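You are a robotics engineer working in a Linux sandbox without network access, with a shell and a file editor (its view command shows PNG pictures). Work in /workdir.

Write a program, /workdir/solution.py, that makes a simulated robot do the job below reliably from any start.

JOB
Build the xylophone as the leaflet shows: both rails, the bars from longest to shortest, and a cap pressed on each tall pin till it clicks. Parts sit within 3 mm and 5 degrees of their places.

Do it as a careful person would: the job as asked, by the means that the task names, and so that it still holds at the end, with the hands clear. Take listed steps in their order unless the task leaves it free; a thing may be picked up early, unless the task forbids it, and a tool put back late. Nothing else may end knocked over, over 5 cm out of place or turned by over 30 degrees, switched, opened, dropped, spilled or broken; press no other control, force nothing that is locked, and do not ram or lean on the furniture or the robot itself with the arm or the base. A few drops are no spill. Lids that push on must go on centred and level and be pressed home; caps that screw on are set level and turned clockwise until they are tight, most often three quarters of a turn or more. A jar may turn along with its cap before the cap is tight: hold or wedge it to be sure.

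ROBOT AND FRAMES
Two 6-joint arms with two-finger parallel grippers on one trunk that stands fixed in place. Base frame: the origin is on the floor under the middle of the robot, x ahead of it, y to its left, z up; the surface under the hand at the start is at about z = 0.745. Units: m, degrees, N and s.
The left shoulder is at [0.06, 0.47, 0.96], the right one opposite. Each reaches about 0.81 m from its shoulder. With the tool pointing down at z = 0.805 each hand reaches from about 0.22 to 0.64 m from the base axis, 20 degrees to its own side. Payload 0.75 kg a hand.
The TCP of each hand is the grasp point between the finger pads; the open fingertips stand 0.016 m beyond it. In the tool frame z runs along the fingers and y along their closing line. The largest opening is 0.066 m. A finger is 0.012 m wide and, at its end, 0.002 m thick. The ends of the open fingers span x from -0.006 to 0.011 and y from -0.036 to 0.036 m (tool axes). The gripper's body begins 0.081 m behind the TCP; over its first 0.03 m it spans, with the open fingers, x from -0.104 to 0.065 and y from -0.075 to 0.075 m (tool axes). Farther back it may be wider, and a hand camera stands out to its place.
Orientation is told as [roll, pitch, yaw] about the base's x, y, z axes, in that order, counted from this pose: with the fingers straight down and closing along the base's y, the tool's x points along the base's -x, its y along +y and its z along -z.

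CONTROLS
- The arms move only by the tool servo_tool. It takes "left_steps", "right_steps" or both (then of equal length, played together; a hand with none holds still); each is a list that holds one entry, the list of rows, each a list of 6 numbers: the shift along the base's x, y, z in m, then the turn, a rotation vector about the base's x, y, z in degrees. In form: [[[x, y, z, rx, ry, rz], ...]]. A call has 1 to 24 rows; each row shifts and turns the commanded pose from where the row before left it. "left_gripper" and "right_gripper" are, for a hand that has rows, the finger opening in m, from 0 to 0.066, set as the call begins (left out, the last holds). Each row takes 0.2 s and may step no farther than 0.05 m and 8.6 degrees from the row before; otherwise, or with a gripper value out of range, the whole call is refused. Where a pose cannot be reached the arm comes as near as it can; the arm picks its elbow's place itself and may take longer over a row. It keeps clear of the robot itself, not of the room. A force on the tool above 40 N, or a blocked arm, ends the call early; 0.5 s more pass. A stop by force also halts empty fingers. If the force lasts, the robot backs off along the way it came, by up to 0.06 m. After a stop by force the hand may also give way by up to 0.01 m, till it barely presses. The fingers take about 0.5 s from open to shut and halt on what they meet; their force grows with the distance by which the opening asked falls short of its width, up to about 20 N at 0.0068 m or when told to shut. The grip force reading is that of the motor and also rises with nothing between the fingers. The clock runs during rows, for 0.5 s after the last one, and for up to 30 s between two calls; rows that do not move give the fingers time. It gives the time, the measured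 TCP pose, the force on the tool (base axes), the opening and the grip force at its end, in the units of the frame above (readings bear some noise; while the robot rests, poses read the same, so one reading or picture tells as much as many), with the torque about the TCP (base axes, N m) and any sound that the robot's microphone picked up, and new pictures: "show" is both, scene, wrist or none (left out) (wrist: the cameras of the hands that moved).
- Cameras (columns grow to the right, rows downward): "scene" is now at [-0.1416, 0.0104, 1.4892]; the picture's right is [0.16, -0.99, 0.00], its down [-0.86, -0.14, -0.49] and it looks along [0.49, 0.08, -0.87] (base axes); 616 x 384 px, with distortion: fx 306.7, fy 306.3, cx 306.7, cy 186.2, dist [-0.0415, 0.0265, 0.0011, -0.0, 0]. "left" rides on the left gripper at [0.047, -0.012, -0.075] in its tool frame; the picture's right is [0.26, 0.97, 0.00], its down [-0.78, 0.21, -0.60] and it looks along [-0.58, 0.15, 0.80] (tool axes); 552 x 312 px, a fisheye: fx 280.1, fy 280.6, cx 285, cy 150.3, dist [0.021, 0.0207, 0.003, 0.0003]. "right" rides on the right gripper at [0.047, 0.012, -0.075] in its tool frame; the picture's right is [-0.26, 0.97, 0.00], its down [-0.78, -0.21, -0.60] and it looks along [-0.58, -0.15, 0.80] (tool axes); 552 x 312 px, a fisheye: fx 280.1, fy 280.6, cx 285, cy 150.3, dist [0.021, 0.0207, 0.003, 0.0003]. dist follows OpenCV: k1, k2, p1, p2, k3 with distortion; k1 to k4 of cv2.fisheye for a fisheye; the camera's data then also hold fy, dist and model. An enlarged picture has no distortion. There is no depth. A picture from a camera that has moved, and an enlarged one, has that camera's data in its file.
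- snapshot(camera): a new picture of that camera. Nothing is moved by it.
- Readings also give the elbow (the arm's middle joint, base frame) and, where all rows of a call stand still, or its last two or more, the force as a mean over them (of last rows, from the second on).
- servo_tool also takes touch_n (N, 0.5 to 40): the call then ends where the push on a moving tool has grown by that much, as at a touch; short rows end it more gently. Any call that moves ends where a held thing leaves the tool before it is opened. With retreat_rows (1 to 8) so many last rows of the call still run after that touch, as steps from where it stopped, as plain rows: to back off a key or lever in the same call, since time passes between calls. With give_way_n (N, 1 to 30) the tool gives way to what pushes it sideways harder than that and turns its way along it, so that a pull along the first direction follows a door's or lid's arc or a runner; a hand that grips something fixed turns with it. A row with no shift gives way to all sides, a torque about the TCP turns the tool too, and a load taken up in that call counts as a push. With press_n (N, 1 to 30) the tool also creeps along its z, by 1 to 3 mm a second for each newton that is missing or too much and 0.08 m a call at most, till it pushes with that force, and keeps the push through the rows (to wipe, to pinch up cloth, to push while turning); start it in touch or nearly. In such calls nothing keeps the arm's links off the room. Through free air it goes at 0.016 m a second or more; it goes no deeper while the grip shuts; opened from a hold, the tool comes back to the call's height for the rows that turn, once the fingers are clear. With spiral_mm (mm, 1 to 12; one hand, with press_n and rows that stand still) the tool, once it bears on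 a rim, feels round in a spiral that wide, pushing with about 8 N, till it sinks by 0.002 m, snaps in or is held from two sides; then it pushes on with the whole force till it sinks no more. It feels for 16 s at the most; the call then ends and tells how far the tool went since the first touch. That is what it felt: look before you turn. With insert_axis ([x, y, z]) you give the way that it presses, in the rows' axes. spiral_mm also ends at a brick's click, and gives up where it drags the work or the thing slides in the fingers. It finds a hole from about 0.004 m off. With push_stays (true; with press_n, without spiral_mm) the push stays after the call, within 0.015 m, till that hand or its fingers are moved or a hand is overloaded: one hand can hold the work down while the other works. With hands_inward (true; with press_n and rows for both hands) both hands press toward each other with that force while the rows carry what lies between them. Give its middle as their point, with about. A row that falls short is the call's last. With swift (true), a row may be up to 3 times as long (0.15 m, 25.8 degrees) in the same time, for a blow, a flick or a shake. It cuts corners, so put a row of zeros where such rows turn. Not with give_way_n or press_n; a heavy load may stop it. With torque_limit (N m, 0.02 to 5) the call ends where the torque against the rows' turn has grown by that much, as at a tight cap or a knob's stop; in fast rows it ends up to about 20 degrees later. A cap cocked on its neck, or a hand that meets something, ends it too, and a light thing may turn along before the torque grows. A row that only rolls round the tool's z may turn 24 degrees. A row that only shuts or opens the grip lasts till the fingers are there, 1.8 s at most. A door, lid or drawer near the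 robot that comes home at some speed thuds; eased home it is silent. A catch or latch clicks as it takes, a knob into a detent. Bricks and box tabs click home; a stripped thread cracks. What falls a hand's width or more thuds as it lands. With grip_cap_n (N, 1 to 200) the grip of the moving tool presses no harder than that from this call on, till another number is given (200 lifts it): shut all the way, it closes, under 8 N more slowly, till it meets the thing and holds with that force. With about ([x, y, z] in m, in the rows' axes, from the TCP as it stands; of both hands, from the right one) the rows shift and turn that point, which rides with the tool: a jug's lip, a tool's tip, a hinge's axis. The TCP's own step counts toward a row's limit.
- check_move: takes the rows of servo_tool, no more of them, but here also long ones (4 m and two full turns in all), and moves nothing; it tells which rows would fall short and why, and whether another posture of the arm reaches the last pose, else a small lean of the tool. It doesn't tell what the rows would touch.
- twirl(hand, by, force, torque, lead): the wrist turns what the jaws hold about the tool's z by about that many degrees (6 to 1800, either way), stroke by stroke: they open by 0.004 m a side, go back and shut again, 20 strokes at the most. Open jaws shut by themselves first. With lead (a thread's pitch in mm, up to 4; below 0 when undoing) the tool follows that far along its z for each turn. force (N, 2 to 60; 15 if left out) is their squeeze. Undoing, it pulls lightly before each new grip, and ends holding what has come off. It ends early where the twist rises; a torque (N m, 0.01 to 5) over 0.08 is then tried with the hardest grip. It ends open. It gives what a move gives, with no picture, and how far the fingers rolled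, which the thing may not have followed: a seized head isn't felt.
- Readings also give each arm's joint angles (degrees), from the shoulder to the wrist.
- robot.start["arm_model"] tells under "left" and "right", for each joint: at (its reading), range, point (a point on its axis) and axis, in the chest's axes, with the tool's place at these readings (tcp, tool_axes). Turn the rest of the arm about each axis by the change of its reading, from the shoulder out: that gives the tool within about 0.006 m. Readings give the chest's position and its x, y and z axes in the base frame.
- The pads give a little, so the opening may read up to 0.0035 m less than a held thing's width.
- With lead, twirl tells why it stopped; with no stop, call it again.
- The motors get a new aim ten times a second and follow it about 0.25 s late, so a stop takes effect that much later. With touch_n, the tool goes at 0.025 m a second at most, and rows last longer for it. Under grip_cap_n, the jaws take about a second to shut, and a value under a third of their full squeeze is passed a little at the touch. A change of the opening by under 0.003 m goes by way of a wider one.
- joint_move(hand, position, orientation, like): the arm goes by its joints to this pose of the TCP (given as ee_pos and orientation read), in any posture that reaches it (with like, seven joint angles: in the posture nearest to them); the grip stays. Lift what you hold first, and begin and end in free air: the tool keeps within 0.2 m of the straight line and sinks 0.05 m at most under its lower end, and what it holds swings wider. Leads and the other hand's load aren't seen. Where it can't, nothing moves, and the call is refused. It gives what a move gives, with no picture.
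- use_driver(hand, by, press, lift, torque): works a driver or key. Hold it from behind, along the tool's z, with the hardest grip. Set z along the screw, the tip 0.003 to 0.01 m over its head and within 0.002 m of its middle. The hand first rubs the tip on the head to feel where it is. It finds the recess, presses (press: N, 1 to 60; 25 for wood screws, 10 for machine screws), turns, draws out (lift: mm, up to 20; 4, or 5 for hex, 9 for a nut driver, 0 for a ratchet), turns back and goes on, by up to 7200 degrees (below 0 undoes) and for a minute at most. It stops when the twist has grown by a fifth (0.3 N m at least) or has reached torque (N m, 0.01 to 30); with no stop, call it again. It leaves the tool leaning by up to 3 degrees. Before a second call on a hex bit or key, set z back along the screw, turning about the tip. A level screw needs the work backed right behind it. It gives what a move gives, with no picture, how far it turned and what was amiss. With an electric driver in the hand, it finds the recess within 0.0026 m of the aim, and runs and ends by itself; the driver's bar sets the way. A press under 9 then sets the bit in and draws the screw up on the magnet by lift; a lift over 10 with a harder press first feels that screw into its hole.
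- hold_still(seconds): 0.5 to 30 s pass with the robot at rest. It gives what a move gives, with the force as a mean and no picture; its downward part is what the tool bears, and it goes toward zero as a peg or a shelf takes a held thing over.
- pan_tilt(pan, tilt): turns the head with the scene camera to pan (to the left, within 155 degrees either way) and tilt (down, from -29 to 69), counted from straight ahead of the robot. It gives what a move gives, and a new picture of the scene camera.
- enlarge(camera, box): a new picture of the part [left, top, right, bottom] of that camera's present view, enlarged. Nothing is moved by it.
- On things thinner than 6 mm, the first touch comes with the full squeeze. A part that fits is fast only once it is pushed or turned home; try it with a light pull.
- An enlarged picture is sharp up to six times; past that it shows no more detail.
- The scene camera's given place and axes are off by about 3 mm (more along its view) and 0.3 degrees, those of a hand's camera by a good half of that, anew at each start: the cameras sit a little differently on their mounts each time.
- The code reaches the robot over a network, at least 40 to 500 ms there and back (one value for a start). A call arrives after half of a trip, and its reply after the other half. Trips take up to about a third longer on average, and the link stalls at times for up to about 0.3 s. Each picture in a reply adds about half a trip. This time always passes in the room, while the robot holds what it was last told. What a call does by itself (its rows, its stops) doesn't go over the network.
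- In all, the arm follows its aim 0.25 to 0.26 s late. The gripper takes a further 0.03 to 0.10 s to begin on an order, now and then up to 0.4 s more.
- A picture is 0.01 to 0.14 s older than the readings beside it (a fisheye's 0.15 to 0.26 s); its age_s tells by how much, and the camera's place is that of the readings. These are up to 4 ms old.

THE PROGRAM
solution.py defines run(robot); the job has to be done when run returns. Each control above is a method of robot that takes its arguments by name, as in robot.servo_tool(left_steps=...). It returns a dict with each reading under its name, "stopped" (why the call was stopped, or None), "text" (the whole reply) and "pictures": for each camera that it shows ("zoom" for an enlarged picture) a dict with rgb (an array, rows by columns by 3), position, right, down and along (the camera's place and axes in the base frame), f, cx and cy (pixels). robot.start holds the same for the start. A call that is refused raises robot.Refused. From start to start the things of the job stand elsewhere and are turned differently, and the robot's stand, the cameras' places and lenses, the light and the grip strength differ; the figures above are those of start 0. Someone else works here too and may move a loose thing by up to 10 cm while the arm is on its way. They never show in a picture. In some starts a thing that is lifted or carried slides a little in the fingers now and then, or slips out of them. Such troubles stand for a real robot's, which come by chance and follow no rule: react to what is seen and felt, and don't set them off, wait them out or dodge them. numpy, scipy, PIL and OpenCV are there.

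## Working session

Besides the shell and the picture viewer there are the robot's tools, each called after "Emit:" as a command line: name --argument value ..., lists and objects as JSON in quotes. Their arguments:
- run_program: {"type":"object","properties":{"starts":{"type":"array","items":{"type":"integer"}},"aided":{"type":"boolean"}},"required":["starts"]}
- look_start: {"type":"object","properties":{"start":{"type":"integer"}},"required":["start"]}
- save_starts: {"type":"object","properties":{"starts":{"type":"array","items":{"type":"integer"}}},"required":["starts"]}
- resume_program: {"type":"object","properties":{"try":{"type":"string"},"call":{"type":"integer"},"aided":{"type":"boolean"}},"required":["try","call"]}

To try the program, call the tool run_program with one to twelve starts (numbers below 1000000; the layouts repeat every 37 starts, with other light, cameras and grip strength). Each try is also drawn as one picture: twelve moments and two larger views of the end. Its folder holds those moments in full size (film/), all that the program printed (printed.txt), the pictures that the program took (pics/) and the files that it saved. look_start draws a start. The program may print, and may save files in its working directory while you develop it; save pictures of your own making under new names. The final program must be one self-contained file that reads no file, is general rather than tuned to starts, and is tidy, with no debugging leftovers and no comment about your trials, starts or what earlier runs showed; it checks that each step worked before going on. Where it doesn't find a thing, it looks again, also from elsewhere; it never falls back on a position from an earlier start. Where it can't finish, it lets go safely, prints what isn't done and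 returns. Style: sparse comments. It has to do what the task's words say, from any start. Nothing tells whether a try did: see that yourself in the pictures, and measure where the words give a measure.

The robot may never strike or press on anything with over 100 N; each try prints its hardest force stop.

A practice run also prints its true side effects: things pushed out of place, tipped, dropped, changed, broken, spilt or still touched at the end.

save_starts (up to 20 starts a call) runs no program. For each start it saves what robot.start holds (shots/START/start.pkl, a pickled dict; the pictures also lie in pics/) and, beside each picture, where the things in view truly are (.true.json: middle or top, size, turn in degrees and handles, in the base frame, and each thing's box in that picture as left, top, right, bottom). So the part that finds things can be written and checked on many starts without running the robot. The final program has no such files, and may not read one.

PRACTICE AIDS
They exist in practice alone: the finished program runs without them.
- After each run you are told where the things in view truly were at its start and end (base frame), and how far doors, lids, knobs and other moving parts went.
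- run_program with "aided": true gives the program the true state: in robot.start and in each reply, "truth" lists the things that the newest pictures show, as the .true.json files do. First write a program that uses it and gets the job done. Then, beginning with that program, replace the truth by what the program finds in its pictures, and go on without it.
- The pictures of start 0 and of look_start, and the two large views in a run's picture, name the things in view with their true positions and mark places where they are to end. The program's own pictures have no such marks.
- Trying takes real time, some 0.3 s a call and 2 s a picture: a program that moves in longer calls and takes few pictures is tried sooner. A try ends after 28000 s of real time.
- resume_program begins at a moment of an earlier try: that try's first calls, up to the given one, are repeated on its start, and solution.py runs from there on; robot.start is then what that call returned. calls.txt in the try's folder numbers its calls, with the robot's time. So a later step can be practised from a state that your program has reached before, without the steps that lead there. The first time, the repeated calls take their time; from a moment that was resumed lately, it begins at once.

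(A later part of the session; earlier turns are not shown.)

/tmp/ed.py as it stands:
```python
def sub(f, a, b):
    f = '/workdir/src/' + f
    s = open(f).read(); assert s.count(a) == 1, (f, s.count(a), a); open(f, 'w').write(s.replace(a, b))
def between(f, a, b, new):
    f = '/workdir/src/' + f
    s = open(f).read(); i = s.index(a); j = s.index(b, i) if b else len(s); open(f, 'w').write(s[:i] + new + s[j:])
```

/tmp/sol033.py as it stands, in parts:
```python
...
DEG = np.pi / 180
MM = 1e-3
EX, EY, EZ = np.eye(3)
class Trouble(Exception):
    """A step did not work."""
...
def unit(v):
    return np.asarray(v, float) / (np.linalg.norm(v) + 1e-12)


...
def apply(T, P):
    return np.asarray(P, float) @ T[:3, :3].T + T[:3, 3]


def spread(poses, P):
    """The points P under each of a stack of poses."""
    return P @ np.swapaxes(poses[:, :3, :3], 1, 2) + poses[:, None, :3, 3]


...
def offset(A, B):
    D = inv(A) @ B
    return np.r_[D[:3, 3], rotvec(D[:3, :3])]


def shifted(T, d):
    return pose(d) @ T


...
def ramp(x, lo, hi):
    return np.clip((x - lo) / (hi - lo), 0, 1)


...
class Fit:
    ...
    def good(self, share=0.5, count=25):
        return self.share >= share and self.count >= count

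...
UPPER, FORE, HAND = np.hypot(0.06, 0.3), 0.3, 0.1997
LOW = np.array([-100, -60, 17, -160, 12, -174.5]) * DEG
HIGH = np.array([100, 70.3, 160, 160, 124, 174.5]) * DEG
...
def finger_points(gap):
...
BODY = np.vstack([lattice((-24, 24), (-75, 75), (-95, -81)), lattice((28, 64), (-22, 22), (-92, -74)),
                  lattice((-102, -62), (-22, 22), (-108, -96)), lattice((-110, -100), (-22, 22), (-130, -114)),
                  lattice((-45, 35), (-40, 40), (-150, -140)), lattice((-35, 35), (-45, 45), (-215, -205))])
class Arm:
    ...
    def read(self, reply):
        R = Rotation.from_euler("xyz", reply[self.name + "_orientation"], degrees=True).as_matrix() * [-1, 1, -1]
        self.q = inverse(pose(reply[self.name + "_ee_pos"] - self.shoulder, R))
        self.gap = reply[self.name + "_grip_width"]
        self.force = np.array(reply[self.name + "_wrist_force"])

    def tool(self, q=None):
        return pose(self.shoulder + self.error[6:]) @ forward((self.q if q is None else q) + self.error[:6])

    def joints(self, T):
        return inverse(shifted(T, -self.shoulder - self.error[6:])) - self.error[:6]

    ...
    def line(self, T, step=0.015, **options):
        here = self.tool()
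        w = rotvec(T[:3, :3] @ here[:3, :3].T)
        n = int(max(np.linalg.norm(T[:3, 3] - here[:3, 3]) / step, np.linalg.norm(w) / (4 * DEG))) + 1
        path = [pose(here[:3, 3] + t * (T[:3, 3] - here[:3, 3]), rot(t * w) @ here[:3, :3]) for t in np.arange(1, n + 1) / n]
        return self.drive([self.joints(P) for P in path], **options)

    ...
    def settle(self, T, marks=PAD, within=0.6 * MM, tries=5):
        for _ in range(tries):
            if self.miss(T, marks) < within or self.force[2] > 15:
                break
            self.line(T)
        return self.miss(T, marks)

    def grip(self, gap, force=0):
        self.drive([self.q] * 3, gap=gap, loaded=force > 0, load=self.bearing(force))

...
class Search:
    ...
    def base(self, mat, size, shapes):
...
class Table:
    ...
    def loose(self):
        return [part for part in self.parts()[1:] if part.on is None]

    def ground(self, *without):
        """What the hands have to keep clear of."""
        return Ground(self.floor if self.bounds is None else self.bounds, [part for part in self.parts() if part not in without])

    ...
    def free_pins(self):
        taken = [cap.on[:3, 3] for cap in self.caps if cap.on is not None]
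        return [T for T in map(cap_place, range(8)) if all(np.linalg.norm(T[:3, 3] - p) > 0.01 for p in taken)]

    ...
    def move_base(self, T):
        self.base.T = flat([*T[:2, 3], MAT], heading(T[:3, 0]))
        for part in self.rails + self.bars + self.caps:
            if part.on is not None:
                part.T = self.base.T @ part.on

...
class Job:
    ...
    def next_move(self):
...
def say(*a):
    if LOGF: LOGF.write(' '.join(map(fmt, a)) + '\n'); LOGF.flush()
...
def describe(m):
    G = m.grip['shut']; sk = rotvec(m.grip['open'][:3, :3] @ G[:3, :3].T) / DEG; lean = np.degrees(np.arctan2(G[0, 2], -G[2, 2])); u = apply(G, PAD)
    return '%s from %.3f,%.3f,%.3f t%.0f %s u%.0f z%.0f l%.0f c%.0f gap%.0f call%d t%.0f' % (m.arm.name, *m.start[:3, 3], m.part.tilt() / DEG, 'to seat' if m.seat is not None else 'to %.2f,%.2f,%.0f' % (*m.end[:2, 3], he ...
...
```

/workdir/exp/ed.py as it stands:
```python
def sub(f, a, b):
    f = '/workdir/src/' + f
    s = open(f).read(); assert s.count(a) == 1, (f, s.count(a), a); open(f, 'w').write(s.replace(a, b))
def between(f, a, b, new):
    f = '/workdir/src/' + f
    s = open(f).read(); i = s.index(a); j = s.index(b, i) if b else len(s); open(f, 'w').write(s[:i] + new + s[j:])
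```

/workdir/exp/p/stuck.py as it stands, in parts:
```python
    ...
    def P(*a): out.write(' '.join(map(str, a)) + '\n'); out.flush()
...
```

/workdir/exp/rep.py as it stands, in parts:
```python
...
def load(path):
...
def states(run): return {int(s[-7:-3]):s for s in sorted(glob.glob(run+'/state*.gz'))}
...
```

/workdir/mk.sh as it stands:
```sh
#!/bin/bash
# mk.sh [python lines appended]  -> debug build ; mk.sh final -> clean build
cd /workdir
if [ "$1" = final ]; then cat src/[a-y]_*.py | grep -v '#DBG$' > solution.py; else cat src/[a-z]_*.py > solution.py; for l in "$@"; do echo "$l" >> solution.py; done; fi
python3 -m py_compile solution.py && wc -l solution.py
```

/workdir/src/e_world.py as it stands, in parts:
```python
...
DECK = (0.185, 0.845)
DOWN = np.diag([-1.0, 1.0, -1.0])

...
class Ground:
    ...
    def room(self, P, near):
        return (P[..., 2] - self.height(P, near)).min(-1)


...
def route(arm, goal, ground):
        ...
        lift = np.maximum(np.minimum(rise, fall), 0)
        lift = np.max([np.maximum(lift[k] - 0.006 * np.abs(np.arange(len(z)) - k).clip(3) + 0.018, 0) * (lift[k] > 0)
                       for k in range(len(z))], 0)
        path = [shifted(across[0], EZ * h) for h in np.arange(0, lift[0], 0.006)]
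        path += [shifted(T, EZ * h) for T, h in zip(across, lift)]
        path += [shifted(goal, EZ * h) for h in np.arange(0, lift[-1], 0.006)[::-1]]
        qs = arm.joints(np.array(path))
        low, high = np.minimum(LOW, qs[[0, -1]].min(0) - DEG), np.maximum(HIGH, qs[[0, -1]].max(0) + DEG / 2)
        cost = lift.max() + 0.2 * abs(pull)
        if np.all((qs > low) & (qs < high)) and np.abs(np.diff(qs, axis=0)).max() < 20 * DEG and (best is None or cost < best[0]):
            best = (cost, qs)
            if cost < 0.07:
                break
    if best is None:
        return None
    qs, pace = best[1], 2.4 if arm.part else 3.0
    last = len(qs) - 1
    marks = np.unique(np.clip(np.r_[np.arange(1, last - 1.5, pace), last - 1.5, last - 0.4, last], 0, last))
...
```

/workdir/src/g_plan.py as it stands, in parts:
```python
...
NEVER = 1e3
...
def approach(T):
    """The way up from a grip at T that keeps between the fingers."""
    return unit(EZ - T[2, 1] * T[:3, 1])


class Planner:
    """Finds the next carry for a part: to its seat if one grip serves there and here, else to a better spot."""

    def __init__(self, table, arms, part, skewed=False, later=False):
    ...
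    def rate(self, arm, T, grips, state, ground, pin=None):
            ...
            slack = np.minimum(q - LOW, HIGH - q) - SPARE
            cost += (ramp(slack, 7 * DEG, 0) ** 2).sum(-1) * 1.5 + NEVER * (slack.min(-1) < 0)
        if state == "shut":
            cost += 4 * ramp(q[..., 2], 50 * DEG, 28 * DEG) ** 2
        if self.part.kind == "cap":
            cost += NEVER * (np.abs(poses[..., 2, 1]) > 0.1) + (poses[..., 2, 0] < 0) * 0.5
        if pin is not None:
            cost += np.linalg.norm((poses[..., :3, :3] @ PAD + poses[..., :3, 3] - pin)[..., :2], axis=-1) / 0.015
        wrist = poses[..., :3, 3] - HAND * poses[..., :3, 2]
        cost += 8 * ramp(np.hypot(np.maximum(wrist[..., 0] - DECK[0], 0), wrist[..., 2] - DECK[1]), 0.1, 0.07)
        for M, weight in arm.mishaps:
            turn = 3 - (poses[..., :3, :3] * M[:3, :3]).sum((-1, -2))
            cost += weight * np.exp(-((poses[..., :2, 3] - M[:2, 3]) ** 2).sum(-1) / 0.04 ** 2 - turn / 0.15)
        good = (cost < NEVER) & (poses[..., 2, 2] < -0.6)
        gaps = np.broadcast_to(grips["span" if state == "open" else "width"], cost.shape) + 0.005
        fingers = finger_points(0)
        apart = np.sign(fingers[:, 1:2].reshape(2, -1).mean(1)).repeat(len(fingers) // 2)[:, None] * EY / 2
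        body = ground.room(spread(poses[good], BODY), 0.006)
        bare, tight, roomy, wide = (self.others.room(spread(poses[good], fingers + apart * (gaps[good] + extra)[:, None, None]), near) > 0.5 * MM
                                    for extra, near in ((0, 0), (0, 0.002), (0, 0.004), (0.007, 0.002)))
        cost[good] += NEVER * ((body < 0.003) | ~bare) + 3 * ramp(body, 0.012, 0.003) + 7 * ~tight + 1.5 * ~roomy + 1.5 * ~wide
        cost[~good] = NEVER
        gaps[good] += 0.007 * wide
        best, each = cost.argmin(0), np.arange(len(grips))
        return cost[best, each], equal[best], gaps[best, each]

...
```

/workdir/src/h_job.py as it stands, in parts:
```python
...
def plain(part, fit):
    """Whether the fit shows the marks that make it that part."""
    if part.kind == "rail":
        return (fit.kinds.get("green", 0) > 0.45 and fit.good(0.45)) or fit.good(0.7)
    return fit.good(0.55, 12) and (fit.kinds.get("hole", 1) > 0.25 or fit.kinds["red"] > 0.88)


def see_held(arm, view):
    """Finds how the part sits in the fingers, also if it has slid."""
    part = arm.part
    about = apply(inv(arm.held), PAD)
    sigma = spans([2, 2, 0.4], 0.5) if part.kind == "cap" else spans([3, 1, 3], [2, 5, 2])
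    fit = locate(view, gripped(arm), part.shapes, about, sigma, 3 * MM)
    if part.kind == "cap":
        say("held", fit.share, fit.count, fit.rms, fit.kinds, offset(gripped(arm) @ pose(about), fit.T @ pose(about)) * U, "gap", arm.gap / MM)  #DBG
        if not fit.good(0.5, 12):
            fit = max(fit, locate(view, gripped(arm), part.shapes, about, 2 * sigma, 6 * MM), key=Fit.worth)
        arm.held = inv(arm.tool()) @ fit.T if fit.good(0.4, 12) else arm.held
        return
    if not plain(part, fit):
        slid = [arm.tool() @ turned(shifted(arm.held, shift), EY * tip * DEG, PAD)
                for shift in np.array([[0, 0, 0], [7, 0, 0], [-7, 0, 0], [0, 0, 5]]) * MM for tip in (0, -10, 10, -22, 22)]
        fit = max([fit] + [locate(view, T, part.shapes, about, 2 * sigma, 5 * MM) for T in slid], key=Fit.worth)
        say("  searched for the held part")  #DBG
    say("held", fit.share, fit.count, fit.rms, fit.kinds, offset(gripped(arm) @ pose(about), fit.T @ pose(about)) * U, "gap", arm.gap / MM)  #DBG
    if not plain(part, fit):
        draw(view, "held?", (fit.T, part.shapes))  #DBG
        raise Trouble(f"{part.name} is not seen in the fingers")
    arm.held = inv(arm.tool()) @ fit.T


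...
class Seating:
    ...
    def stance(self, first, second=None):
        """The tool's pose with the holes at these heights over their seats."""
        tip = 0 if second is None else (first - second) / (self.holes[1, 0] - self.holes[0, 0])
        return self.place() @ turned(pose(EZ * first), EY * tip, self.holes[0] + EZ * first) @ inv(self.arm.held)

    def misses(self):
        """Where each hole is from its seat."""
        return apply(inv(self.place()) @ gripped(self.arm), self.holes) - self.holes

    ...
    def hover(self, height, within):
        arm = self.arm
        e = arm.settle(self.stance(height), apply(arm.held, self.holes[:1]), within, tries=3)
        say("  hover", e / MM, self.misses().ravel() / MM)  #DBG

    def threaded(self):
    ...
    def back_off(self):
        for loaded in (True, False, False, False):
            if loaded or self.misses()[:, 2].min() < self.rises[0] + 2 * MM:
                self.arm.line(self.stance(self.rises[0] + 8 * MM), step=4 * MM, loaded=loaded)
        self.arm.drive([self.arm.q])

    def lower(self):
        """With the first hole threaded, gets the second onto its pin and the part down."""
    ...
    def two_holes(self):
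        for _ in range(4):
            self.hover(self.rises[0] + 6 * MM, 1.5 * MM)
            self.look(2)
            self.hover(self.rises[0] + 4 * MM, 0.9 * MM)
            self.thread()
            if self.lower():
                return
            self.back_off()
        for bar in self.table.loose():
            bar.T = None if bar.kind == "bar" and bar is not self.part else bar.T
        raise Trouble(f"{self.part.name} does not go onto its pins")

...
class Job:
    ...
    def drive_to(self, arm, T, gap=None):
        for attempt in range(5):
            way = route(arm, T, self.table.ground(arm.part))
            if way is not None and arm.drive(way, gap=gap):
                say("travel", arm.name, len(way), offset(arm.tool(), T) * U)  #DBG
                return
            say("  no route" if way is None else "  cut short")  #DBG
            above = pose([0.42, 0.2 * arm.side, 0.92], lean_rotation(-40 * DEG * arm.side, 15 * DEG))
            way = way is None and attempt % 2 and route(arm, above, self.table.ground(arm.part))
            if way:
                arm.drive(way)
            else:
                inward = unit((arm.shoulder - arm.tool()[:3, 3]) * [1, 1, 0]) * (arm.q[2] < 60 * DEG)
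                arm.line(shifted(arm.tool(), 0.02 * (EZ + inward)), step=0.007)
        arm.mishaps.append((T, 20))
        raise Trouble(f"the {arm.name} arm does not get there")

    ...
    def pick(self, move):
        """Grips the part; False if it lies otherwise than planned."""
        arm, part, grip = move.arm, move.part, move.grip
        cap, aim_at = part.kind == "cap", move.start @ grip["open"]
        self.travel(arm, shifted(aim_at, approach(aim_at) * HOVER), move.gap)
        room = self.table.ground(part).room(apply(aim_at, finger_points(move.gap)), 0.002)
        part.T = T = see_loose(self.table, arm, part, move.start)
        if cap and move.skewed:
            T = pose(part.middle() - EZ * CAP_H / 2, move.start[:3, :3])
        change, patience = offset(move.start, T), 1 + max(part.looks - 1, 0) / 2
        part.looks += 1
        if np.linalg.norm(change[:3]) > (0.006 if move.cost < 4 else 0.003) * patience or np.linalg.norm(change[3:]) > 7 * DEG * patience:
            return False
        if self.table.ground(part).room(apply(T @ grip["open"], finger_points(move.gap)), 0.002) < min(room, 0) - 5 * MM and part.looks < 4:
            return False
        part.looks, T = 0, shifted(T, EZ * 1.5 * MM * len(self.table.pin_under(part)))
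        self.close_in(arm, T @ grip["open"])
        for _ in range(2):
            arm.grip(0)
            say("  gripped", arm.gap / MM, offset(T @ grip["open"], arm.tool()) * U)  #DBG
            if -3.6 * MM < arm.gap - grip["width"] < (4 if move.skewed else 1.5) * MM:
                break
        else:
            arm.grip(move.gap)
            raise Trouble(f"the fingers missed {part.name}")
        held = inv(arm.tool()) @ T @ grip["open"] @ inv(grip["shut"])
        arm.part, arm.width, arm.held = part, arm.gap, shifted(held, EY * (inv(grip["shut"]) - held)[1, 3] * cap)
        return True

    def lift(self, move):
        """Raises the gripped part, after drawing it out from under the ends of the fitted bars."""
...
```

```bash
cd /workdir; cat > /tmp/e.py <<'EOF'
exec(open('/workdir/exp/ed.py').read())
sub('g_plan.py','''    return unit(EZ - T[2, 1] * T[:3, 1])
''','''    return unit(EZ - T[2, 1] * T[:3, 1])


def from_deck(P):
    return np.hypot(np.maximum(P[..., 0] - DECK[0], 0), np.maximum(P[..., 2] - DECK[1], 0))
''')
sub('g_plan.py','''        wrist = poses[..., :3, 3] - HAND * poses[..., :3, 2]
        cost += 8 * ramp(np.hypot(np.maximum(wrist[..., 0] - DECK[0], 0), wrist[..., 2] - DECK[1]), 0.1, 0.07)
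''','''        cost += 8 * ramp(from_deck(poses[..., :3, 3] - HAND * poses[..., :3, 2]), 0.1, 0.07) + 4 * ramp(q[..., 2], 144 * DEG, 153 * DEG)
''')
sub('g_plan.py','''        body = ground.room(spread(poses[good], BODY), 0.006)
''','''        hand = spread(poses[good], BODY)
        body = ground.room(hand, 0.006)
''')
sub('g_plan.py','''        cost[~good] = NEVER
''','''        cost[good] += 12 * ramp(from_deck(hand).min(-1), 0.04, 0.015)
        cost[~good] = NEVER
''')
sub('h_job.py','''                inward = unit((arm.shoulder - arm.tool()[:3, 3]) * [1, 1, 0]) * (arm.q[2] < 60 * DEG)
                arm.line(shifted(arm.tool(), 0.02 * (EZ + inward)), step=0.007)
''','''                # Up and toward the middle of the reach; next to the robot's body only a long step is accepted.
                here = arm.tool()[:3, 3]
                aside = EX if here[0] < 0.35 else unit((arm.shoulder - here) * [1, 1, 0]) * (arm.q[2] < 60 * DEG)
                arm.line(shifted(arm.tool(), 0.02 * (EZ + aside)), step=0.03 if attempt else 0.007)
''')
sub('h_job.py','''        e = arm.settle(self.stance(height), apply(arm.held, self.holes[:1]), within, tries=3)
        say("  hover", e / MM, self.misses().ravel() / MM)  #DBG
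''','''        miss = arm.settle(self.stance(height), apply(arm.held, self.holes[:1]), within, tries=3)
        say("  hover", miss / MM, self.misses().ravel() / MM)  #DBG
        if miss > 0.012:
            raise Trouble(f"the arm does not hold {self.part.name} over its seat")
''')
sub('h_job.py','''            if self.lower():
                return
            self.back_off()
''','''            if self.lower():
                return
            if self.arm.joints(self.stance(self.rises[0]))[2] < 28 * DEG:
                raise Trouble(f"{self.part.name} has slid in the fingers too far for the arm's reach")
            self.back_off()
''')
sub('h_job.py','''        if self.table.ground(part).room(apply(T @ grip["open"], finger_points(move.gap)), 0.002) < min(room, 0) - 5 * MM and part.looks < 4:
            return False
''','''        q = arm.joints(T @ grip["open"])
        barred = self.table.ground(part).room(apply(T @ grip["open"], finger_points(move.gap)), 0.002) < min(room, 0) - 5 * MM
        if (barred or np.any((q < LOW) | (q > HIGH))) and part.looks < 4:
            return False
''')
sub('e_world.py','''        cost = lift.max() + 0.2 * abs(pull)
''','''        ahead = np.array([(T @ arm.held if arm.part else goal)[0, 3] for T in across])
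        cost = lift.max() + 0.2 * abs(pull) + 2 * max(min(*ahead[[0, -1]], OVER_TABLE) - ahead.min(), 0)
''')
sub('e_world.py','''DOWN = np.diag''','''# Beyond this a carried part is well over the table.
OVER_TABLE = 0.31
DOWN = np.diag''')
sub('h_job.py','''    if not plain(part, fit):
        if part.kind == "cap" and not part.looks:
''','''    confirmed = part.looks and fit.good(0.4, 8) and np.linalg.norm(offset(T, fit.T)[:3]) < 3 * MM
    if not (plain(part, fit) or confirmed):
        if part.kind == "cap" and not part.looks:
''')
EOF
python3 /tmp/e.py; ./mk.sh; cat exp/pl.py; cat /tmp/smoke.py | head -30
```

```text
2197 solution.py
exec(open('/workdir/exp/dev.py').read())
exec(open('/workdir/src/z_debug.py').read().split('class Counted')[0])
import gzip
class Rb: pass
def load(path):
    class Loader(pickle.Unpickler):
        def persistent_load(s,k): return None if k=='robot' else globals()[k]
    return Loader(gzip.open(path)).load()
if __name__=='__main__':
  for s in map(int,sys.argv[1:]):
    rb=Rb(); rb.start=pickle.load(open(f'shots/{s}/start.pkl','rb')); j=Job(rb); t=j.table; t0=time.time()
    L=pickle.load(open(f'runs/005_start{s}/log.pkl','rb')); v=stitch([r['pictures']['zoom'] for k,r in L if k=='zoom']); v.balance(); t.first_look(v); t.look(v); o=[]
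    while t.free_pins() and len(o)<40:
        m=j.next_move()
        if m is None: o.append('NONE'+str([c.T[:3,3]*1000 for c in t.loose()])); break
        p=m.part; j.last=p; j.out=[m.arm]; d=describe(m).split()
        o.append(m.arm.name[0] if m.seat is not None and m.cost<3 else p.name+':'+' '.join(d[:1]+d[2:3]+d[5:10]+d[13:]))
        if m.seat is None: p.T=m.settled
        else: p.on=m.seat; t.move_base(t.base.T)
    print(s,'%.0fs'%(time.time()-t0),' | '.join(o),flush=True)
import pickle,os,sys
os.makedirs('/tmp/sm',exist_ok=True); os.chdir('/tmp/sm')
exec(open('/workdir/solution.py').read())
class R:
    start=pickle.load(open('/workdir/shots/0/start.pkl','rb')); Refused=ValueError
j=Job(R()); print('ok')
```

```bash
cd /workdir; python3 - <<'EOF'
exec(open('/workdir/exp/ed.py').read())
sub('h_job.py','''    confirmed = part.looks and fit.good(0.4, 8)''','''    confirmed = part.kind == "cap" and part.looks and fit.good(0.4, 8)''')
EOF
./mk.sh; cat exp/dev.py; ls -d runs/005_* ; cat exp/sv2.py | head -20; cat exp/pano.py
```

```text
2197 solution.py
import sys,pickle,glob
sys.path.insert(0,'/workdir/exp')
import lib0
src=''.join(open(f).read() for f in sorted(glob.glob('/workdir/src/[a-y]_*.py')))
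open('/tmp/all.py','w').write(src)
exec(compile(src,'/tmp/all.py','exec'))
np.set_printoptions(precision=2,suppress=True,linewidth=200)
def draw(view,C,shapes,im=None,col=(255,0,255),sc=1,cover=()):
    if im is None: im=cv2.resize(view.rgb,None,fx=sc,fy=sc,interpolation=cv2.INTER_CUBIC)
    for kind,X,n,w in outline(view,C,shapes,cover,step=3):
        for u in view.pixels(apply(C,X)):
            x,y=np.round((u+0.5)*sc-0.5).astype(int)
            if 0<=y<im.shape[0] and 0<=x<im.shape[1]: im[y,x]=col
    return im
def grid(ims,cols,f='/tmp/m.png'):
    h=max(i.shape[0] for i in ims);w=max(i.shape[1] for i in ims)
    M=np.zeros((h*((len(ims)+cols-1)//cols),w*cols,3),np.uint8)
    for k,i in enumerate(ims): M[k//cols*h:k//cols*h+i.shape[0],k%cols*w:k%cols*w+i.shape[1]]=i
    cv2.imwrite(f,M[...,::-1])
runs/005_start0
runs/005_start1
runs/005_start10
runs/005_start11
runs/005_start17
runs/005_start6
runs/005_start7
runs/005_start9
exec(open('/workdir/exp/pano.py').read())
names=['longest','second','third','fourth','fifth','sixth','seventh','shortest']
RUN={}
for r in sorted(glob.glob('/workdir/runs/0[23]*'))[1:]:
    if panos(r): RUN.setdefault(int(r.split('start')[1]),r)
def view_of(s,k=0): return stitch([pic(f) for f in panos(RUN[s])[k][1]])
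def test(s):
    v=view_of(s); t0=time.time(); tb=Table(); v.balance(); tb.first_look(v); t1=time.time(); v.T=shifted(v.told,tb.head_error); tb.look(v); t2=time.time()
    T=truth(s); o=[]; E=[]
    for p,n in zip([tb.base]+tb.rails+tb.bars,['base','maple','walnut']+names):
        if p.T is None: o.append(n+' MISSING'); continue
        t=[t for t in T if n in t['name']][0]; V=apply(p.T,p.points); c=(V.min(0)+V.max(0))/2
        e=(c-t['centre'])*1000; E.append((n,e,p.tilt()/DEG,t['tilt']))
    m=np.median([e for _,e,_,_ in E],0)*[1,1,0]
    for n,e,a,b in E:
        if np.abs(e-m).max()>2.5 or abs(a-b)>4: o.append('%s %s t%.0f/%d'%(n,fmt(e-m),a,b))
    print(s,'caps',len(tb.caps),'t %.1f %.1f'%(t1-t0,t2-t1),' | '.join(o),flush=True)
    return v,tb
if __name__=='__main__':
    for s in list(map(int,sys.argv[1:])) or sorted(RUN): test(s)
exec(open('/workdir/exp/dev.py').read())
import json,time,os,re
exec(open('/workdir/src/z_debug.py').read().split('class Counted')[0].replace('def draw','def _draw'))
def pic(f):
    d=json.load(open(f[:-4]+'.json')); d['rgb']=cv2.imread(f)[...,::-1].copy(); return d
def panos(run):
    out=[]
    for f in sorted(glob.glob(run+'/pics/*_scene.png')):
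        k=int(os.path.basename(f).split('_')[0]); fs=[f'{run}/pics/{k+i:03d}_zoom.png' for i in range(1,9)]
        if k and all(map(os.path.exists,fs)): out.append((k,fs))
    return out
def truth(s):
    seen={}
    for c in ['scene','left','right']:
        for t in json.load(open(f'/workdir/shots/{s%37}/pics/000_{c}.true.json'))['things']: seen[(t['name'],tuple(t['centre']))]=t
    return list(seen.values())
```

```bash
cd /workdir; cat > exp/pl2.py <<'EOF'
exec(open('/workdir/exp/rep.py').read())
RUN={}
for r in sorted(glob.glob('/workdir/runs/02[7-9]*')+glob.glob('/workdir/runs/03*')+glob.glob('/workdir/runs/04*')):
    S=states(r)
    if S and min(S)<20: RUN[int(r.split('start')[1])%37]=S[min(S)]
for s in list(map(int,sys.argv[1:])) or sorted(RUN):
    j=load(RUN[s]); t=j.table; t0=time.time(); o=[]
    j.draw_base_in=lambda: (o.append('PULL'),t.move_base(shifted(t.base.T,-0.02*EX)))
    while t.free_pins() and len(o)<40:
        m=j.next_move()
        if m is None: o.append('NONE'+str([c.T[:3,3]*1000 for c in t.loose()])); break
        p=m.part; j.last=p; j.out=[m.arm]; d=describe(m).split()
        q=m.arm.joints(m.start@m.grip['open'])
        o.append(m.arm.name[0] if m.seat is not None and m.cost<4 and q[2]<144*DEG else p.name+':'+' '.join(d[:1]+d[2:4]+d[5:10]+d[13:])+' q3=%.0f'%(q[2]/DEG))
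        if m.seat is None: p.T=m.settled
        else: p.on=m.seat; t.move_base(t.base.T)
    print(s,'%.0fs'%(time.time()-t0),' '.join(o),flush=True)
EOF
(python3 exp/pl2.py 0 1 2 3 4 5 6 7 8 9 > /tmp/o1 2>&1 & python3 exp/pl2.py 10 11 12 13 14 15 16 17 18 19 > /tmp/o2 2>&1; wait); cat /tmp/o1 /tmp/o2
```

```text
0 24s r l l l l l r r bar 7:right 0.666,-0.337,0.751 t8 0.38,-0.02,90 u-45 z9 l28 c4 skew-0,8 q3=41 r r r r r l l l l l
1 31s a cap:left 0.721,0.229,0.745 t0 0.47,0.13,10 u-2 z9 l33 c2 q3=40 the maple rail:left 0.339,0.133,0.754 t89 0.37,0.13,90 u-21 z28 l0 c8 q3=109 l l l l l l bar 5:right 0.600,-0.170,0.756 t0 0.43,0.13,75 u-30 z9 l30 c1 q3=45 l bar 6:left 0.475,-0.149,0.756 t0 seat u-58 z14 l41 c8 q3=37 bar 7:right 0.654,-0.165,0.756 t0 0.43,0.13,90 u-54 z14 l41 c6 q3=37 l r r r a cap:right 0.338,-0.182,0.745 t0 0.43,0.07,70 u1 z10 l21 c5 q3=93 l l l l l a cap:left 0.336,-0.090,0.745 t0 seat u1 z10 l-18 c7 q3=38
2 15s r l l l l l r r r r a cap:right 0.292,-0.354,0.745 t0 0.38,-0.02,0 u-3 z10 l0 c26 q3=142 r r r l l l l l
3 12s PULL the maple rail:right 0.475,0.030,0.756 t0 seat u-117 z9 l38 c5 q3=85 l l l l l r bar 6:right 0.589,-0.381,0.750 t19 seat u58 z9 l-20 c9 q3=107 bar 7:right 0.717,-0.252,0.752 t7 seat u36 z9 l-35 c8 q3=56 r r r a cap:right 0.345,-0.174,0.745 t0 0.40,0.03,70 u-3 z10 l7 c9 q3=111 l l l l r l
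4 15s r l l l l l r r r r r r r l l l l a cap:right 0.286,0.045,0.745 t0 0.37,-0.02,0 u2 z10 l0 c7 q3=55 l
5 11s r l l l l l r r r r r r r r l l l a cap:left 0.287,0.039,0.745 t0 seat u-0 z10 l3 c6 q3=82
6 20s r l l l l l r r bar 7:right 0.649,-0.316,0.751 t29 0.38,0.01,90 u-9 z12 l39 c11 skew-24,-8 q3=45 r bar 8:right 0.468,-0.399,0.752 t37 seat u-34 z14 l30 c4 q3=138 r r r a cap:right 0.283,-0.194,0.745 t0 0.38,0.01,0 u-0 z10 l3 c5 q3=117 l l l a cap:left 0.291,0.075,0.745 t0 0.38,0.01,0 u-0 z10 l3 c4 q3=91 l l
7 20s a cap:left 0.626,0.068,0.756 t0 0.32,0.03,-140 u-2 z9 l33 c5 q3=39 r l l l l l r r r bar 8:right 0.298,-0.315,0.755 t34 0.38,-0.00,90 u25 z9 l39 c14 skew34,8 q3=144 r r r r l l a cap:left 0.281,0.334,0.745 t0 0.38,-0.00,0 u2 z10 l7 c6 q3=136 l l l
8 12s l l l l l l bar 5:right 0.535,-0.349,0.756 t0 seat u-61 z9 l41 c4 q3=132 r r bar 8:right 0.291,-0.243,0.756 t30 seat u-42 z9 l38 c18 q3=95 r r r l l l l l
9 11s l l l l l l r r r r r r r r l l l l
10 16s l l l l l l r r r r r r r r l l l l
11 20s r l bar 1:left 0.297,0.225,0.755 t37 0.40,-0.02,-105 u0 z9 l39 c18 skew34,8 q3=103 l l l l r r r r r r r r l l l l
12 20s r l l l l l r r r r r a cap:right 0.319,-0.398,0.745 t0 0.36,0.01,80 u-4 z10 l28 c3 q3=140 l l l l l r r
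13 14s l l l l l l r r r r r r r l l l l l
14 13s r l l l l l r r r r r r r r l l l l
15 13s r l l l l l r r r r r r r r l l l a cap:left 0.294,0.153,0.745 t0 0.38,-0.06,120 u3 z10 l-14 c28 q3=117 l
16 16s r l l l l l r bar 6:right 0.291,-0.272,0.753 t26 0.38,0.01,90 u-38 z9 l39 c10 skew34,-0 q3=144 r r r r r r l l l l l
17 20s a cap:left 0.675,0.121,0.745 t0 0.32,-0.02,-150 u-2 z9 l33 c4 q3=38 r l l l bar 3:left 0.301,0.387,0.755 t39 0.38,-0.02,90 u-11 z6 l90 c7 q3=104 l l r r r r r r r r l l l a cap:left 0.295,0.126,0.745 t0 0.36,-0.02,-40 u2 z10 l0 c7 q3=104 l
18 13s r l l l l l r r r r r r r l l a cap:left 0.280,0.176,0.745 t0 0.38,-0.03,-100 u-3 z10 l7 c18 q3=121 l l l
19 13s r l l l l l r r r r r r r a cap:right 0.298,-0.065,0.745 t0 0.39,-0.01,0 u2 z10 l0 c7 q3=89 l l l l l
```

```bash
cd /workdir; sed -i 's/cost\[good\] += 12 \* ramp(from_deck(hand).min(-1), 0.04, 0.015)/cost[good] += 10 * ramp(from_deck(hand).min(-1), 0.026, 0.008)/' src/g_plan.py; sed -i "s/+' q3=%.0f'%(q\[2\]\/DEG))/+' q3=%.0f d%.0f'%(q[2]\/DEG,1000*from_deck(apply(m.start@m.grip['open'],BODY)).min()))/" exp/pl2.py; (python3 exp/pl2.py 2 7 8 11 6 > /tmp/o1 2>&1 & python3 exp/pl2.py 15 16 17 18 19 > /tmp/o2 2>&1; wait); cat /tmp/o1 /tmp/o2; cp src/g_plan.py /tmp/g_new.py; sed -i 's/cost\[good\] += 10 \* ramp(from_deck/cost[good] += 0 * ramp(from_deck/; s/ + 4 \* ramp(q\[..., 2\], 144/ + 0 * ramp(q[..., 2], 144/' src/g_plan.py;  (python3 exp/pl2.py 2 7 8 11 6 > /tmp/o1 2>&1 & python3 exp/pl2.py 15 16 17 18 19 > /tmp/o2 2>&1; wait); cp /tmp/g_new.py src/g_plan.py; echo OLD; cat /tmp/o1 /tmp/o2
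```

```text
2 12s r l l l l l r r r r a cap:right 0.292,-0.354,0.745 t0 0.38,-0.02,0 u-3 z10 l0 c20 q3=142 d17 r r r l l l l l
7 18s a cap:left 0.626,0.068,0.756 t0 0.32,0.03,-140 u-2 z9 l33 c5 q3=39 d266 r l l l l l r r r bar 8:right 0.298,-0.315,0.755 t34 0.38,-0.00,90 u0 z9 l39 c12 skew-24,-8 q3=121 d23 r r r r l l a cap:left 0.281,0.334,0.745 t0 seat u0 z10 l0 c9 q3=141 d17 l l
8 12s l l l l l l bar 5:right 0.535,-0.349,0.756 t0 seat u-61 z9 l41 c4 q3=132 d110 r r bar 8:right 0.291,-0.243,0.756 t30 seat u-42 z9 l38 c16 q3=95 d6 r r r l l l l l
11 17s r l bar 1:left 0.297,0.225,0.755 t37 0.40,-0.02,-105 u0 z9 l34 c14 skew34,8 q3=108 d26 l l l l r r r r r r r r l l l l
6 16s r l l l l l r r bar 7:right 0.649,-0.316,0.751 t29 0.38,0.01,90 u-9 z12 l39 c11 skew-24,-8 q3=45 d372 r bar 8:right 0.468,-0.399,0.752 t37 seat u-34 z14 l30 c4 q3=138 d79 r r r a cap:right 0.283,-0.194,0.745 t0 0.38,0.01,40 u2 z10 l0 c5 q3=120 d32 l l l a cap:left 0.291,0.075,0.745 t0 seat u1 z10 l-12 c9 q3=99 d25 l
15 13s r l l l l l r r r r r r r r l l l a cap:left 0.294,0.153,0.745 t0 0.38,-0.06,120 u3 z10 l-14 c21 q3=117 d22 l
16 15s r l l l l l r bar 6:right 0.291,-0.272,0.753 t26 0.38,0.01,90 u-19 z9 l39 c9 skew24,0 q3=147 d26 r r r r r r l l l l l
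17 19s a cap:left 0.675,0.121,0.745 t0 0.32,-0.02,-150 u-2 z9 l33 c4 q3=38 d319 r l l l bar 3:left 0.301,0.387,0.755 t39 0.39,-0.02,-45 u-44 z6 l90 c7 q3=103 d154 l l r r r r r r r r l l l a cap:left 0.295,0.126,0.745 t0 0.36,-0.02,-40 u2 z10 l0 c7 q3=104 d47 l
18 14s r l l l l l r r r r r r r l l a cap:left 0.280,0.176,0.745 t0 0.37,-0.00,0 u-3 z10 l0 c12 q3=118 d17 l l l
19 13s r l l l l l r r r r r r r a cap:right 0.298,-0.065,0.745 t0 0.39,-0.01,0 u2 z10 l0 c7 q3=89 d50 l l l l l
OLD
2 12s r l l l l l r r r r a cap:right 0.292,-0.354,0.745 t0 0.38,-0.02,0 u-3 z10 l0 c15 q3=142 d17 r r r l l l l l
7 19s a cap:left 0.626,0.068,0.756 t0 0.32,0.03,-140 u-2 z9 l33 c5 q3=39 d266 r l l l l l r r r bar 8:right 0.298,-0.315,0.755 t34 0.38,-0.00,90 u0 z9 l34 c7 skew-12,-8 q3=126 d7 r r r r l a cap:left 0.297,0.446,0.745 t0 seat u-2 z10 l30 c0 q3=145 d15 l l l
8 11s l l l l l l bar 5:right 0.535,-0.349,0.756 t0 seat u-61 z9 l41 c4 q3=132 d110 r r bar 8:right 0.291,-0.243,0.756 t30 seat u-42 z9 l38 c6 q3=95 d6 r r r l l l l l
11 16s r l bar 1:left 0.297,0.225,0.755 t37 0.40,-0.02,-105 u0 z9 l39 c9 skew12,8 q3=103 d7 l l l l r r r r r r r r l l l l
6 15s r l l l l l r r bar 7:right 0.649,-0.316,0.751 t29 0.38,0.01,90 u-9 z12 l39 c11 skew-24,-8 q3=45 d372 r bar 8:right 0.468,-0.399,0.752 t37 seat u-34 z14 l30 c4 q3=138 d79 a cap:right 0.349,-0.430,0.745 t0 seat u-2 z10 l30 c0 q3=148 d38 r r a cap:right 0.283,-0.194,0.745 t0 seat u1 z10 l-15 c7 q3=127 d12 l l l a cap:left 0.291,0.075,0.745 t0 seat u1 z10 l-15 c8 q3=100 d20
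15 13s r l l l l l r r r r r r r r l l l a cap:left 0.294,0.153,0.745 t0 0.38,-0.03,-40 u-3 z10 l0 c17 q3=111 d17 l
16 15s r l l l l l r bar 6:right 0.291,-0.272,0.753 t26 0.38,0.01,90 u0 z9 l39 c5 skew0,8 q3=152 d7 r r r a cap:right 0.295,-0.405,0.745 t0 seat u-2 z10 l30 c0 q3=148 d22 r r l l l l l
17 18s a cap:left 0.675,0.121,0.745 t0 0.32,-0.02,-150 u-2 z9 l33 c4 q3=38 d319 r l l l bar 3:left 0.301,0.387,0.755 t39 0.39,-0.02,-45 u-44 z6 l90 c7 q3=103 d154 l l r r r r r a cap:right 0.351,-0.338,0.756 t0 seat u-2 z10 l30 c0 q3=145 d62 a cap:right 0.314,-0.301,0.756 t0 seat u-2 z10 l30 c0 q3=148 d31 r l l l a cap:left 0.295,0.126,0.745 t0 0.38,-0.02,-40 u-3 z10 l0 c7 q3=105 d17 l
18 13s r l l l l l r r r r a cap:right 0.273,-0.334,0.745 t0 seat u-2 z10 l30 c0 q3=146 d19 r r l l a cap:left 0.280,0.176,0.745 t0 0.38,-0.03,-100 u-3 z10 l7 c6 q3=121 d3 l l l
19 12s r l l l l l r r r r a cap:right 0.309,-0.452,0.745 t0 seat u-2 z10 l30 c0 q3=147 d27 r r a cap:left 0.298,-0.065,0.745 t0 0.39,-0.01,0 u-3 z10 l7 c5 q3=49 d3 l l l l l
```

```bash
cd /workdir; sed -i 's/cost\[good\] += 10 \* ramp(from_deck(hand).min(-1), 0.026, 0.008)/cost[good] += 3 * ramp(from_deck(hand).min(-1), 0.022, 0.005)/; s/ + 4 \* ramp(q\[..., 2\], 144 \* DEG, 153 \* DEG)/ + 4 * ramp(q[..., 2], 146 * DEG, 155 * DEG)/' src/g_plan.py; grep -n "from_deck" src/g_plan.py; (python3 exp/pl2.py 7 11 6 > /tmp/o1 2>&1 & python3 exp/pl2.py 16 17 18 > /tmp/o2 2>&1; wait); cat /tmp/o1 /tmp/o2; ./mk.sh 'RESUME="/workdir/runs/033_start91/state0298.gz"' 'STOP=lambda j: j.table.bars[2].on is not None'; python3 /tmp/smoke.py
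```

```text
76:def from_deck(P):
107:        cost += 8 * ramp(from_deck(poses[..., :3, 3] - HAND * poses[..., :3, 2]), 0.1, 0.07) + 4 * ramp(q[..., 2], 146 * DEG, 155 * DEG)
120:        cost[good] += 3 * ramp(from_deck(hand).min(-1), 0.022, 0.005)
7 18s a cap:left 0.626,0.068,0.756 t0 0.32,0.03,-140 u-2 z9 l33 c5 q3=39 d266 r l l l l l r r r bar 8:right 0.298,-0.315,0.755 t34 0.38,-0.00,90 u0 z9 l34 c9 skew-12,-8 q3=126 d7 r r r r l l a cap:left 0.281,0.334,0.745 t0 seat u0 z10 l0 c5 q3=141 d17 l l
11 18s r l bar 1:left 0.297,0.225,0.755 t37 0.40,-0.02,-105 u0 z9 l39 c12 skew24,8 q3=103 d20 l l l l r r r r r r r r l l l l
6 16s r l l l l l r r bar 7:right 0.649,-0.316,0.751 t29 0.38,0.01,90 u-9 z12 l39 c11 skew-24,-8 q3=45 d372 r bar 8:right 0.468,-0.399,0.752 t37 seat u-34 z14 l30 c4 q3=138 d79 a cap:right 0.349,-0.430,0.745 t0 seat u-2 z10 l30 c0 q3=144 d60 r r a cap:right 0.283,-0.194,0.745 t0 seat u1 z10 l-15 c9 q3=127 d12 l l l a cap:left 0.291,0.075,0.745 t0 seat u1 z10 l-12 c8 q3=99 d25
16 15s r l l l l l r bar 6:right 0.291,-0.272,0.753 t26 0.38,0.01,90 u0 z9 l39 c8 skew12,8 q3=147 d20 r r r a cap:right 0.295,-0.405,0.745 t0 seat u-2 z10 l30 c0 q3=145 d35 r r l l l l l
17 18s a cap:left 0.675,0.121,0.745 t0 0.32,-0.02,-150 u-2 z9 l33 c4 q3=38 d319 r l l l bar 3:left 0.301,0.387,0.755 t39 0.39,-0.02,-45 u-44 z6 l90 c7 q3=103 d154 l l r r r r r a cap:right 0.351,-0.338,0.756 t0 seat u-2 z10 l30 c0 q3=145 d62 a cap:right 0.314,-0.301,0.756 t0 seat u-2 z10 l30 c0 q3=144 d41 r l l l a cap:left 0.295,0.126,0.745 t0 0.36,-0.02,-40 u2 z10 l0 c7 q3=104 d47 l
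18 13s r l l l l l r r r r r r r l l a cap:left 0.280,0.176,0.745 t0 0.37,-0.00,0 u-3 z10 l0 c8 q3=118 d17 l l l
2199 solution.py
ok
```

Emit:
resume_program --try "033_start91" --call 298

```text
start 91: the program ran to its end; ended at 747 s after 89 calls; force stops 0; side effects: none; picture: runs/035_start91/film.png
truly, at the start (base frame, m): xylophone base middle [0.535, -0.02, 0.772], turned -90.0 degrees; walnut pin rail middle [0.365, -0.02, 0.776], turned -90.0 degrees; maple pin rail middle [0.418, -0.02, 0.771], turned -90.0 degrees; longest padauk bar middle [0.602, 0.323, 0.762], turned 92.0 degrees; second padauk bar middle [0.481, 0.276, 0.762], turned -90.0 degrees; third padauk bar middle [0.294, 0.388, 0.758], turned -99.0 degrees; fourth padauk bar middle [0.424, 0.269, 0.762], turned -90.0 degrees; fifth padauk bar middle [0.538, -0.305, 0.762], turned -90.0 degrees; sixth padauk bar middle [0.424, -0.302, 0.762], turned -90.0 degrees; seventh padauk bar middle [0.382, -0.434, 0.759], turned -165.0 degrees; shortest padauk bar middle [0.481, -0.294, 0.762], turned -90.0 degrees; pin cap middle [0.67, 0.12, 0.752], turned 37.0 degrees; pin cap middle [0.291, 0.126, 0.752], turned 51.0 degrees; pin cap middle [0.331, 0.242, 0.763], turned 165.0 degrees; pin cap middle [0.48, 0.406, 0.752], turned -161.0 degrees; pin cap middle [0.517, -0.412, 0.763], turned 46.0 degrees
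truly, at the end (base frame, m): xylophone base middle [0.533, -0.022, 0.772], turned -90.0 degrees; walnut pin rail middle [0.492, -0.021, 0.794], turned -88.0 degrees; maple pin rail middle [0.575, -0.021, 0.789], turned -93.0 degrees; longest padauk bar middle [0.534, 0.125, 0.8], turned 180.0 degrees; second padauk bar middle [0.533, 0.083, 0.8], turned -1.0 degrees; third padauk bar middle [0.533, 0.042, 0.8], turned 0.0 degrees; fourth padauk bar middle [0.424, 0.269, 0.762], turned -90.0 degrees; fifth padauk bar middle [0.538, -0.305, 0.762], turned -90.0 degrees; sixth padauk bar middle [0.424, -0.301, 0.762], turned -90.0 degrees; seventh padauk bar middle [0.382, -0.434, 0.758], turned -165.0 degrees; shortest padauk bar middle [0.481, -0.294, 0.762], turned -90.0 degrees; pin cap middle [0.32, 0.033, 0.763], turned -111.0 degrees; pin cap middle [0.291, 0.126, 0.752], turned 51.0 degrees; pin cap middle [0.331, 0.242, 0.763], turned 165.0 degrees; pin cap middle [0.48, 0.406, 0.752], turned -161.0 degrees; pin cap middle [0.517, -0.412, 0.763], turned 46.0 degrees
Looking again: bar 3 is not where it was
Looking again: the part slipped out of the fingers
exit stop
```

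```bash
cd /workdir; cut -c1-170 runs/035_start91/log.txt | head -70
```

```text
MOVE bar 3 left from 0.299,0.389,0.754 t39 to 0.38,-0.02,90 u-22 z6 l90 c8 gap24 call298 t0
   !!  None ["rm can: row 1 (row 1: the arm would meet the robot's body; short by 0.01 m and 0.0 degrees)"]
  cut short
travel left 17 [1.0 1.1 -1.4 0.1 -0.3 -0.1]
orient 0.76 144 [1.1 -0.8 2.0 0.5 -3.1 -0.4] True
sight bar 3 0.89 126 0.31 red:0.89 [2.8 2.4 -0.1 -4.1 -0.6 -0.5]
  pic 1 sight bar 3
  at grip 0.49 [0.1 -0.1 -0.5 0.1 0.1 -0.3]
  gripped 10.90 [0.3 0.7 -0.5 -0.1 0.1 -0.4]
  searched for the held part
held 0.97 115 0.42 red:0.97 [2.2 -5.7 1.9 -2.9 -1.4 -7.7] gap 10.90
  pic 2 held
travel left 31 [-8.5 -41.9 49.5 0.2 2.7 2.5]
held 0.82 50 0.43 red:0.82 [-0.4 0.1 0.4 0.9 0.3 0.3] gap 10.90
orient 0.72 334 [-0.7 0.4 -0.5 -0.1 -0.4 0.3] True
  put down [-4.7 48.9 46.7 -1.1 2.5 -2.7]
MOVE bar 3 left from 0.384,-0.020,0.756 t0 to seat u-44 z9 l30 c2 gap38 call318 t630
travel left 27 [-2.9 0.4 -0.3 0.1 -0.1 -0.0]
orient 0.59 188 [-0.6 0.3 -0.4 -0.3 1.2 0.1] True
sight bar 3 0.66 51 0.11 hol:0.00 red:0.78 [3.8 -13.9 23.9 38.2 3.2 8.0]
  pic 3 sight bar 3
TROUBLE bar 3 is not where it was
travel left 23 [-0.7 1.6 1.1 -0.1 -0.2 -0.1]
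  lump 0.94 [295.0 126.0 752.0]
  lump 0.85 [322.0 33.6 763.0]
survey 14 loose; 8 caps []
  pic 4 survey
MOVE bar 3 left from 0.361,-0.032,0.756 t0 to seat u-44 z9 l30 c3 gap38 call333 t648
travel left 24 [1.2 3.3 -0.2 -0.2 -0.0 0.1]
orient 0.87 190 [-0.4 2.3 0.8 0.2 1.2 -0.2] True
sight bar 3 1.00 92 0.19 hol:1.00 red:1.00 [0.3 0.0 1.0 -0.7 0.0 0.3]
  pic 5 sight bar 3
  at grip 0.48 [-0.6 0.0 0.2 0.0 0.2 -0.5]
  gripped 25.40 [-0.9 0.7 -0.2 -0.1 0.1 -0.4]
  searched for the held part
held 1.00 93 0.28 hol:1.00 red:1.00 [-3.0 -0.3 -18.6 -0.2 0.4 0.2] gap 26.10
  pic 6 held
   !! left hand): the held thing left the tool; the commanded pose i None []
TROUBLE the part slipped out of the fingers
travel left 24 [-0.2 -0.5 1.5 -0.2 0.1 -0.1]
  lump 0.93 [295.0 126.0 752.0]
  lump 0.87 [322.0 33.6 763.0]
survey 14 loose; 8 caps []
  pic 7 survey
MOVE bar 3 right from 0.359,-0.029,0.756 t0 to seat u-56 z9 l38 c3 gap38 call359 t688
travel right 20 [1.0 -2.6 0.7 0.2 -0.4 -0.9]
orient 0.79 163 [-0.5 -0.1 0.3 0.2 0.1 0.1] True
sight bar 3 1.00 83 0.17 hol:1.00 red:1.00 [0.2 -0.3 -0.4 0.4 0.2 0.0]
  pic 8 sight bar 3
  at grip 0.40 [-0.0 -0.4 -0.0 0.0 0.0 -0.3]
  gripped 25.40 [0.1 0.4 0.0 0.1 0.2 -0.2]
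held 0.92 76 0.26 hol:0.83 red:0.95 [-0.1 -0.1 0.5 -0.3 0.2 -0.2] gap 25.00
  pic 9 held
travel right 41 [2.9 -1.1 -2.9 0.2 0.2 0.1]
held 0.90 75 0.29 hol:0.83 red:0.93 [-0.1 0.0 0.0 -0.5 0.3 0.1] gap 25.00
base 0.72 311 0.53 bra:0.75 gre:0.76 hol:0.44 map:0.34 red:0.81 wal:0.72 woo:1.00 [-0.4 -1.7 -1.2 -0.1 0.1 0.2]
  pic 10 base
  misses [-0.4 0.3 33.2 -0.4 0.1 32.5]
  hover 0.84 [-0.7 0.2 25.2 -0.7 0.1 25.1]
held 0.94 78 0.31 hol:0.92 red:0.95 [-0.0 0.1 0.1 -0.3 0.0 0.0] gap 25.00
base 0.73 323 0.54 bra:0.69 gre:0.81 hol:0.22 map:0.36 red:0.85 wal:0.72 woo:1.00 [-0.1 0.4 0.4 -0.1 -0.0 -0.1]
  pic 11 base
  misses [-0.6 -0.1 24.8 -0.6 -0.1 24.7]
  hover 0.77 [-0.6 -0.1 24.8 -0.6 -0.1 24.7]
  thread [1.0 0.3 19.6 1.0 0.6 19.9]
  stir [-3.2 -1.8 15.5 -3.2 -2.5 14.7] [-7.8 -15.9 3.0]
held 0.98 81 0.27 hol:1.00 red:0.97 [0.0 -0.0 -0.1 -0.2 -0.0 0.1] gap 25.00
  base others 0.70 0.70
base 0.76 360 0.58 bra:0.69 gre:0.85 hol:0.22 map:0.35 red:0.90 wal:0.78 woo:1.00 [-1.5 -1.1 -0.1 -0.1 -0.1 0.4]
  pic 12 base
```

```bash
cd /workdir; cat > /tmp/a.py <<'EOF'
import re,glob,numpy as np
for d in sorted(glob.glob('runs/02[7-9]_start*')+glob.glob('runs/03*_start*')):
    try: L=open(d+'/log.txt').read().split('\n')
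    except: continue
    mv=''
    for l in L:
        if l.startswith('MOVE'): mv=l
        m=re.match(r'(travel \w+ \d+|  put down) \[(.*)\]',l)
        if m:
            v=np.array(m[2].split(),float)
            if np.linalg.norm(v[:3])>(9 if 'tra' in m[1] else 4.5) or np.linalg.norm(v[3:])>4: print(d[5:],l,'|',mv[5:90])
EOF
python3 /tmp/a.py
```

```text
031_start11 travel right 6 [8.2 -7.9 -5.5 1.6 1.3 0.7] | bar 5 right from 0.566,-0.153,0.801 t28 to 0.41,-0.02,105 u-30 z9 l39 c9 gap50 call39
031_start13 travel left 29 [0.6 -7.0 10.9 -0.1 -0.2 -1.2] | bar 3 left from 0.582,0.311,0.754 t1 to seat u-44 z12 l30 c2 gap38 call237 t446
031_start13   put down [-7.1 -7.9 25.1 -0.0 -0.5 -0.4] | bar 3 left from 0.582,0.311,0.754 t1 to seat u-44 z12 l30 c2 gap38 call237 t446
031_start17 travel right 16 [-10.4 3.7 -0.6 1.4 0.4 -0.4] | bar 8 right from 0.487,-0.290,0.760 t1 to seat u34 z8 l10 c2 gap38 call661 t1270
031_start8 travel left 6 [4.7 -2.6 7.8 -0.1 0.7 0.3] | a cap left from 0.489,0.136,0.809 t0 to seat u-2 z10 l30 c0 gap26 call553 t797
031_start8 travel left 11 [-13.0 67.3 36.6 -6.2 -4.0 3.3] | a cap left from 0.489,0.136,0.809 t0 to seat u-2 z10 l30 c0 gap26 call553 t797
031_start8   put down [-13.2 66.2 58.9 4.2 -4.8 6.3] | a cap left from 0.489,0.136,0.809 t0 to seat u-2 z10 l30 c0 gap26 call553 t797
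032_start44 travel left 18 [-2.5 -1.6 10.1 0.9 -0.9 0.1] | a cap left from 0.610,0.072,0.756 t0 to 0.30,0.03,60 u-1 z10 l27 c2 gap26 call13 t14
033_start38 travel right 42 [11.4 -3.7 -9.5 0.5 0.9 1.0] | bar 7 right from 0.653,-0.166,0.756 t1 to seat u-54 z9 l41 c5 gap38 call443 t778
033_start40 travel right 17 [-4.5 -5.6 8.4 1.0 -0.8 0.4] | the maple rail right from 0.475,0.030,0.756 t0 to 0.39,-0.24,105 u-26 z9 l30 c7 gap30
033_start40 travel right 22 [5.6 1.6 -11.1 -0.4 1.0 -0.0] | a cap right from 0.339,-0.039,0.745 t0 to seat u-1 z10 l21 c1 gap26 call595 t1114
033_start42 travel left 34 [16.3 -1.1 -12.0 -1.0 3.7 -0.4] | a cap left from 0.286,0.039,0.745 t0 to seat u-0 z10 l3 c6 gap26 call583 t900
035_start91 travel left 31 [-8.5 -41.9 49.5 0.2 2.7 2.5] | bar 3 left from 0.299,0.389,0.754 t39 to 0.38,-0.02,90 u-22 z6 l90 c8 gap24 call298 t
035_start91   put down [-4.7 48.9 46.7 -1.1 2.5 -2.7] | bar 3 left from 0.299,0.389,0.754 t39 to 0.38,-0.02,90 u-22 z6 l90 c8 gap24 call298 t
```

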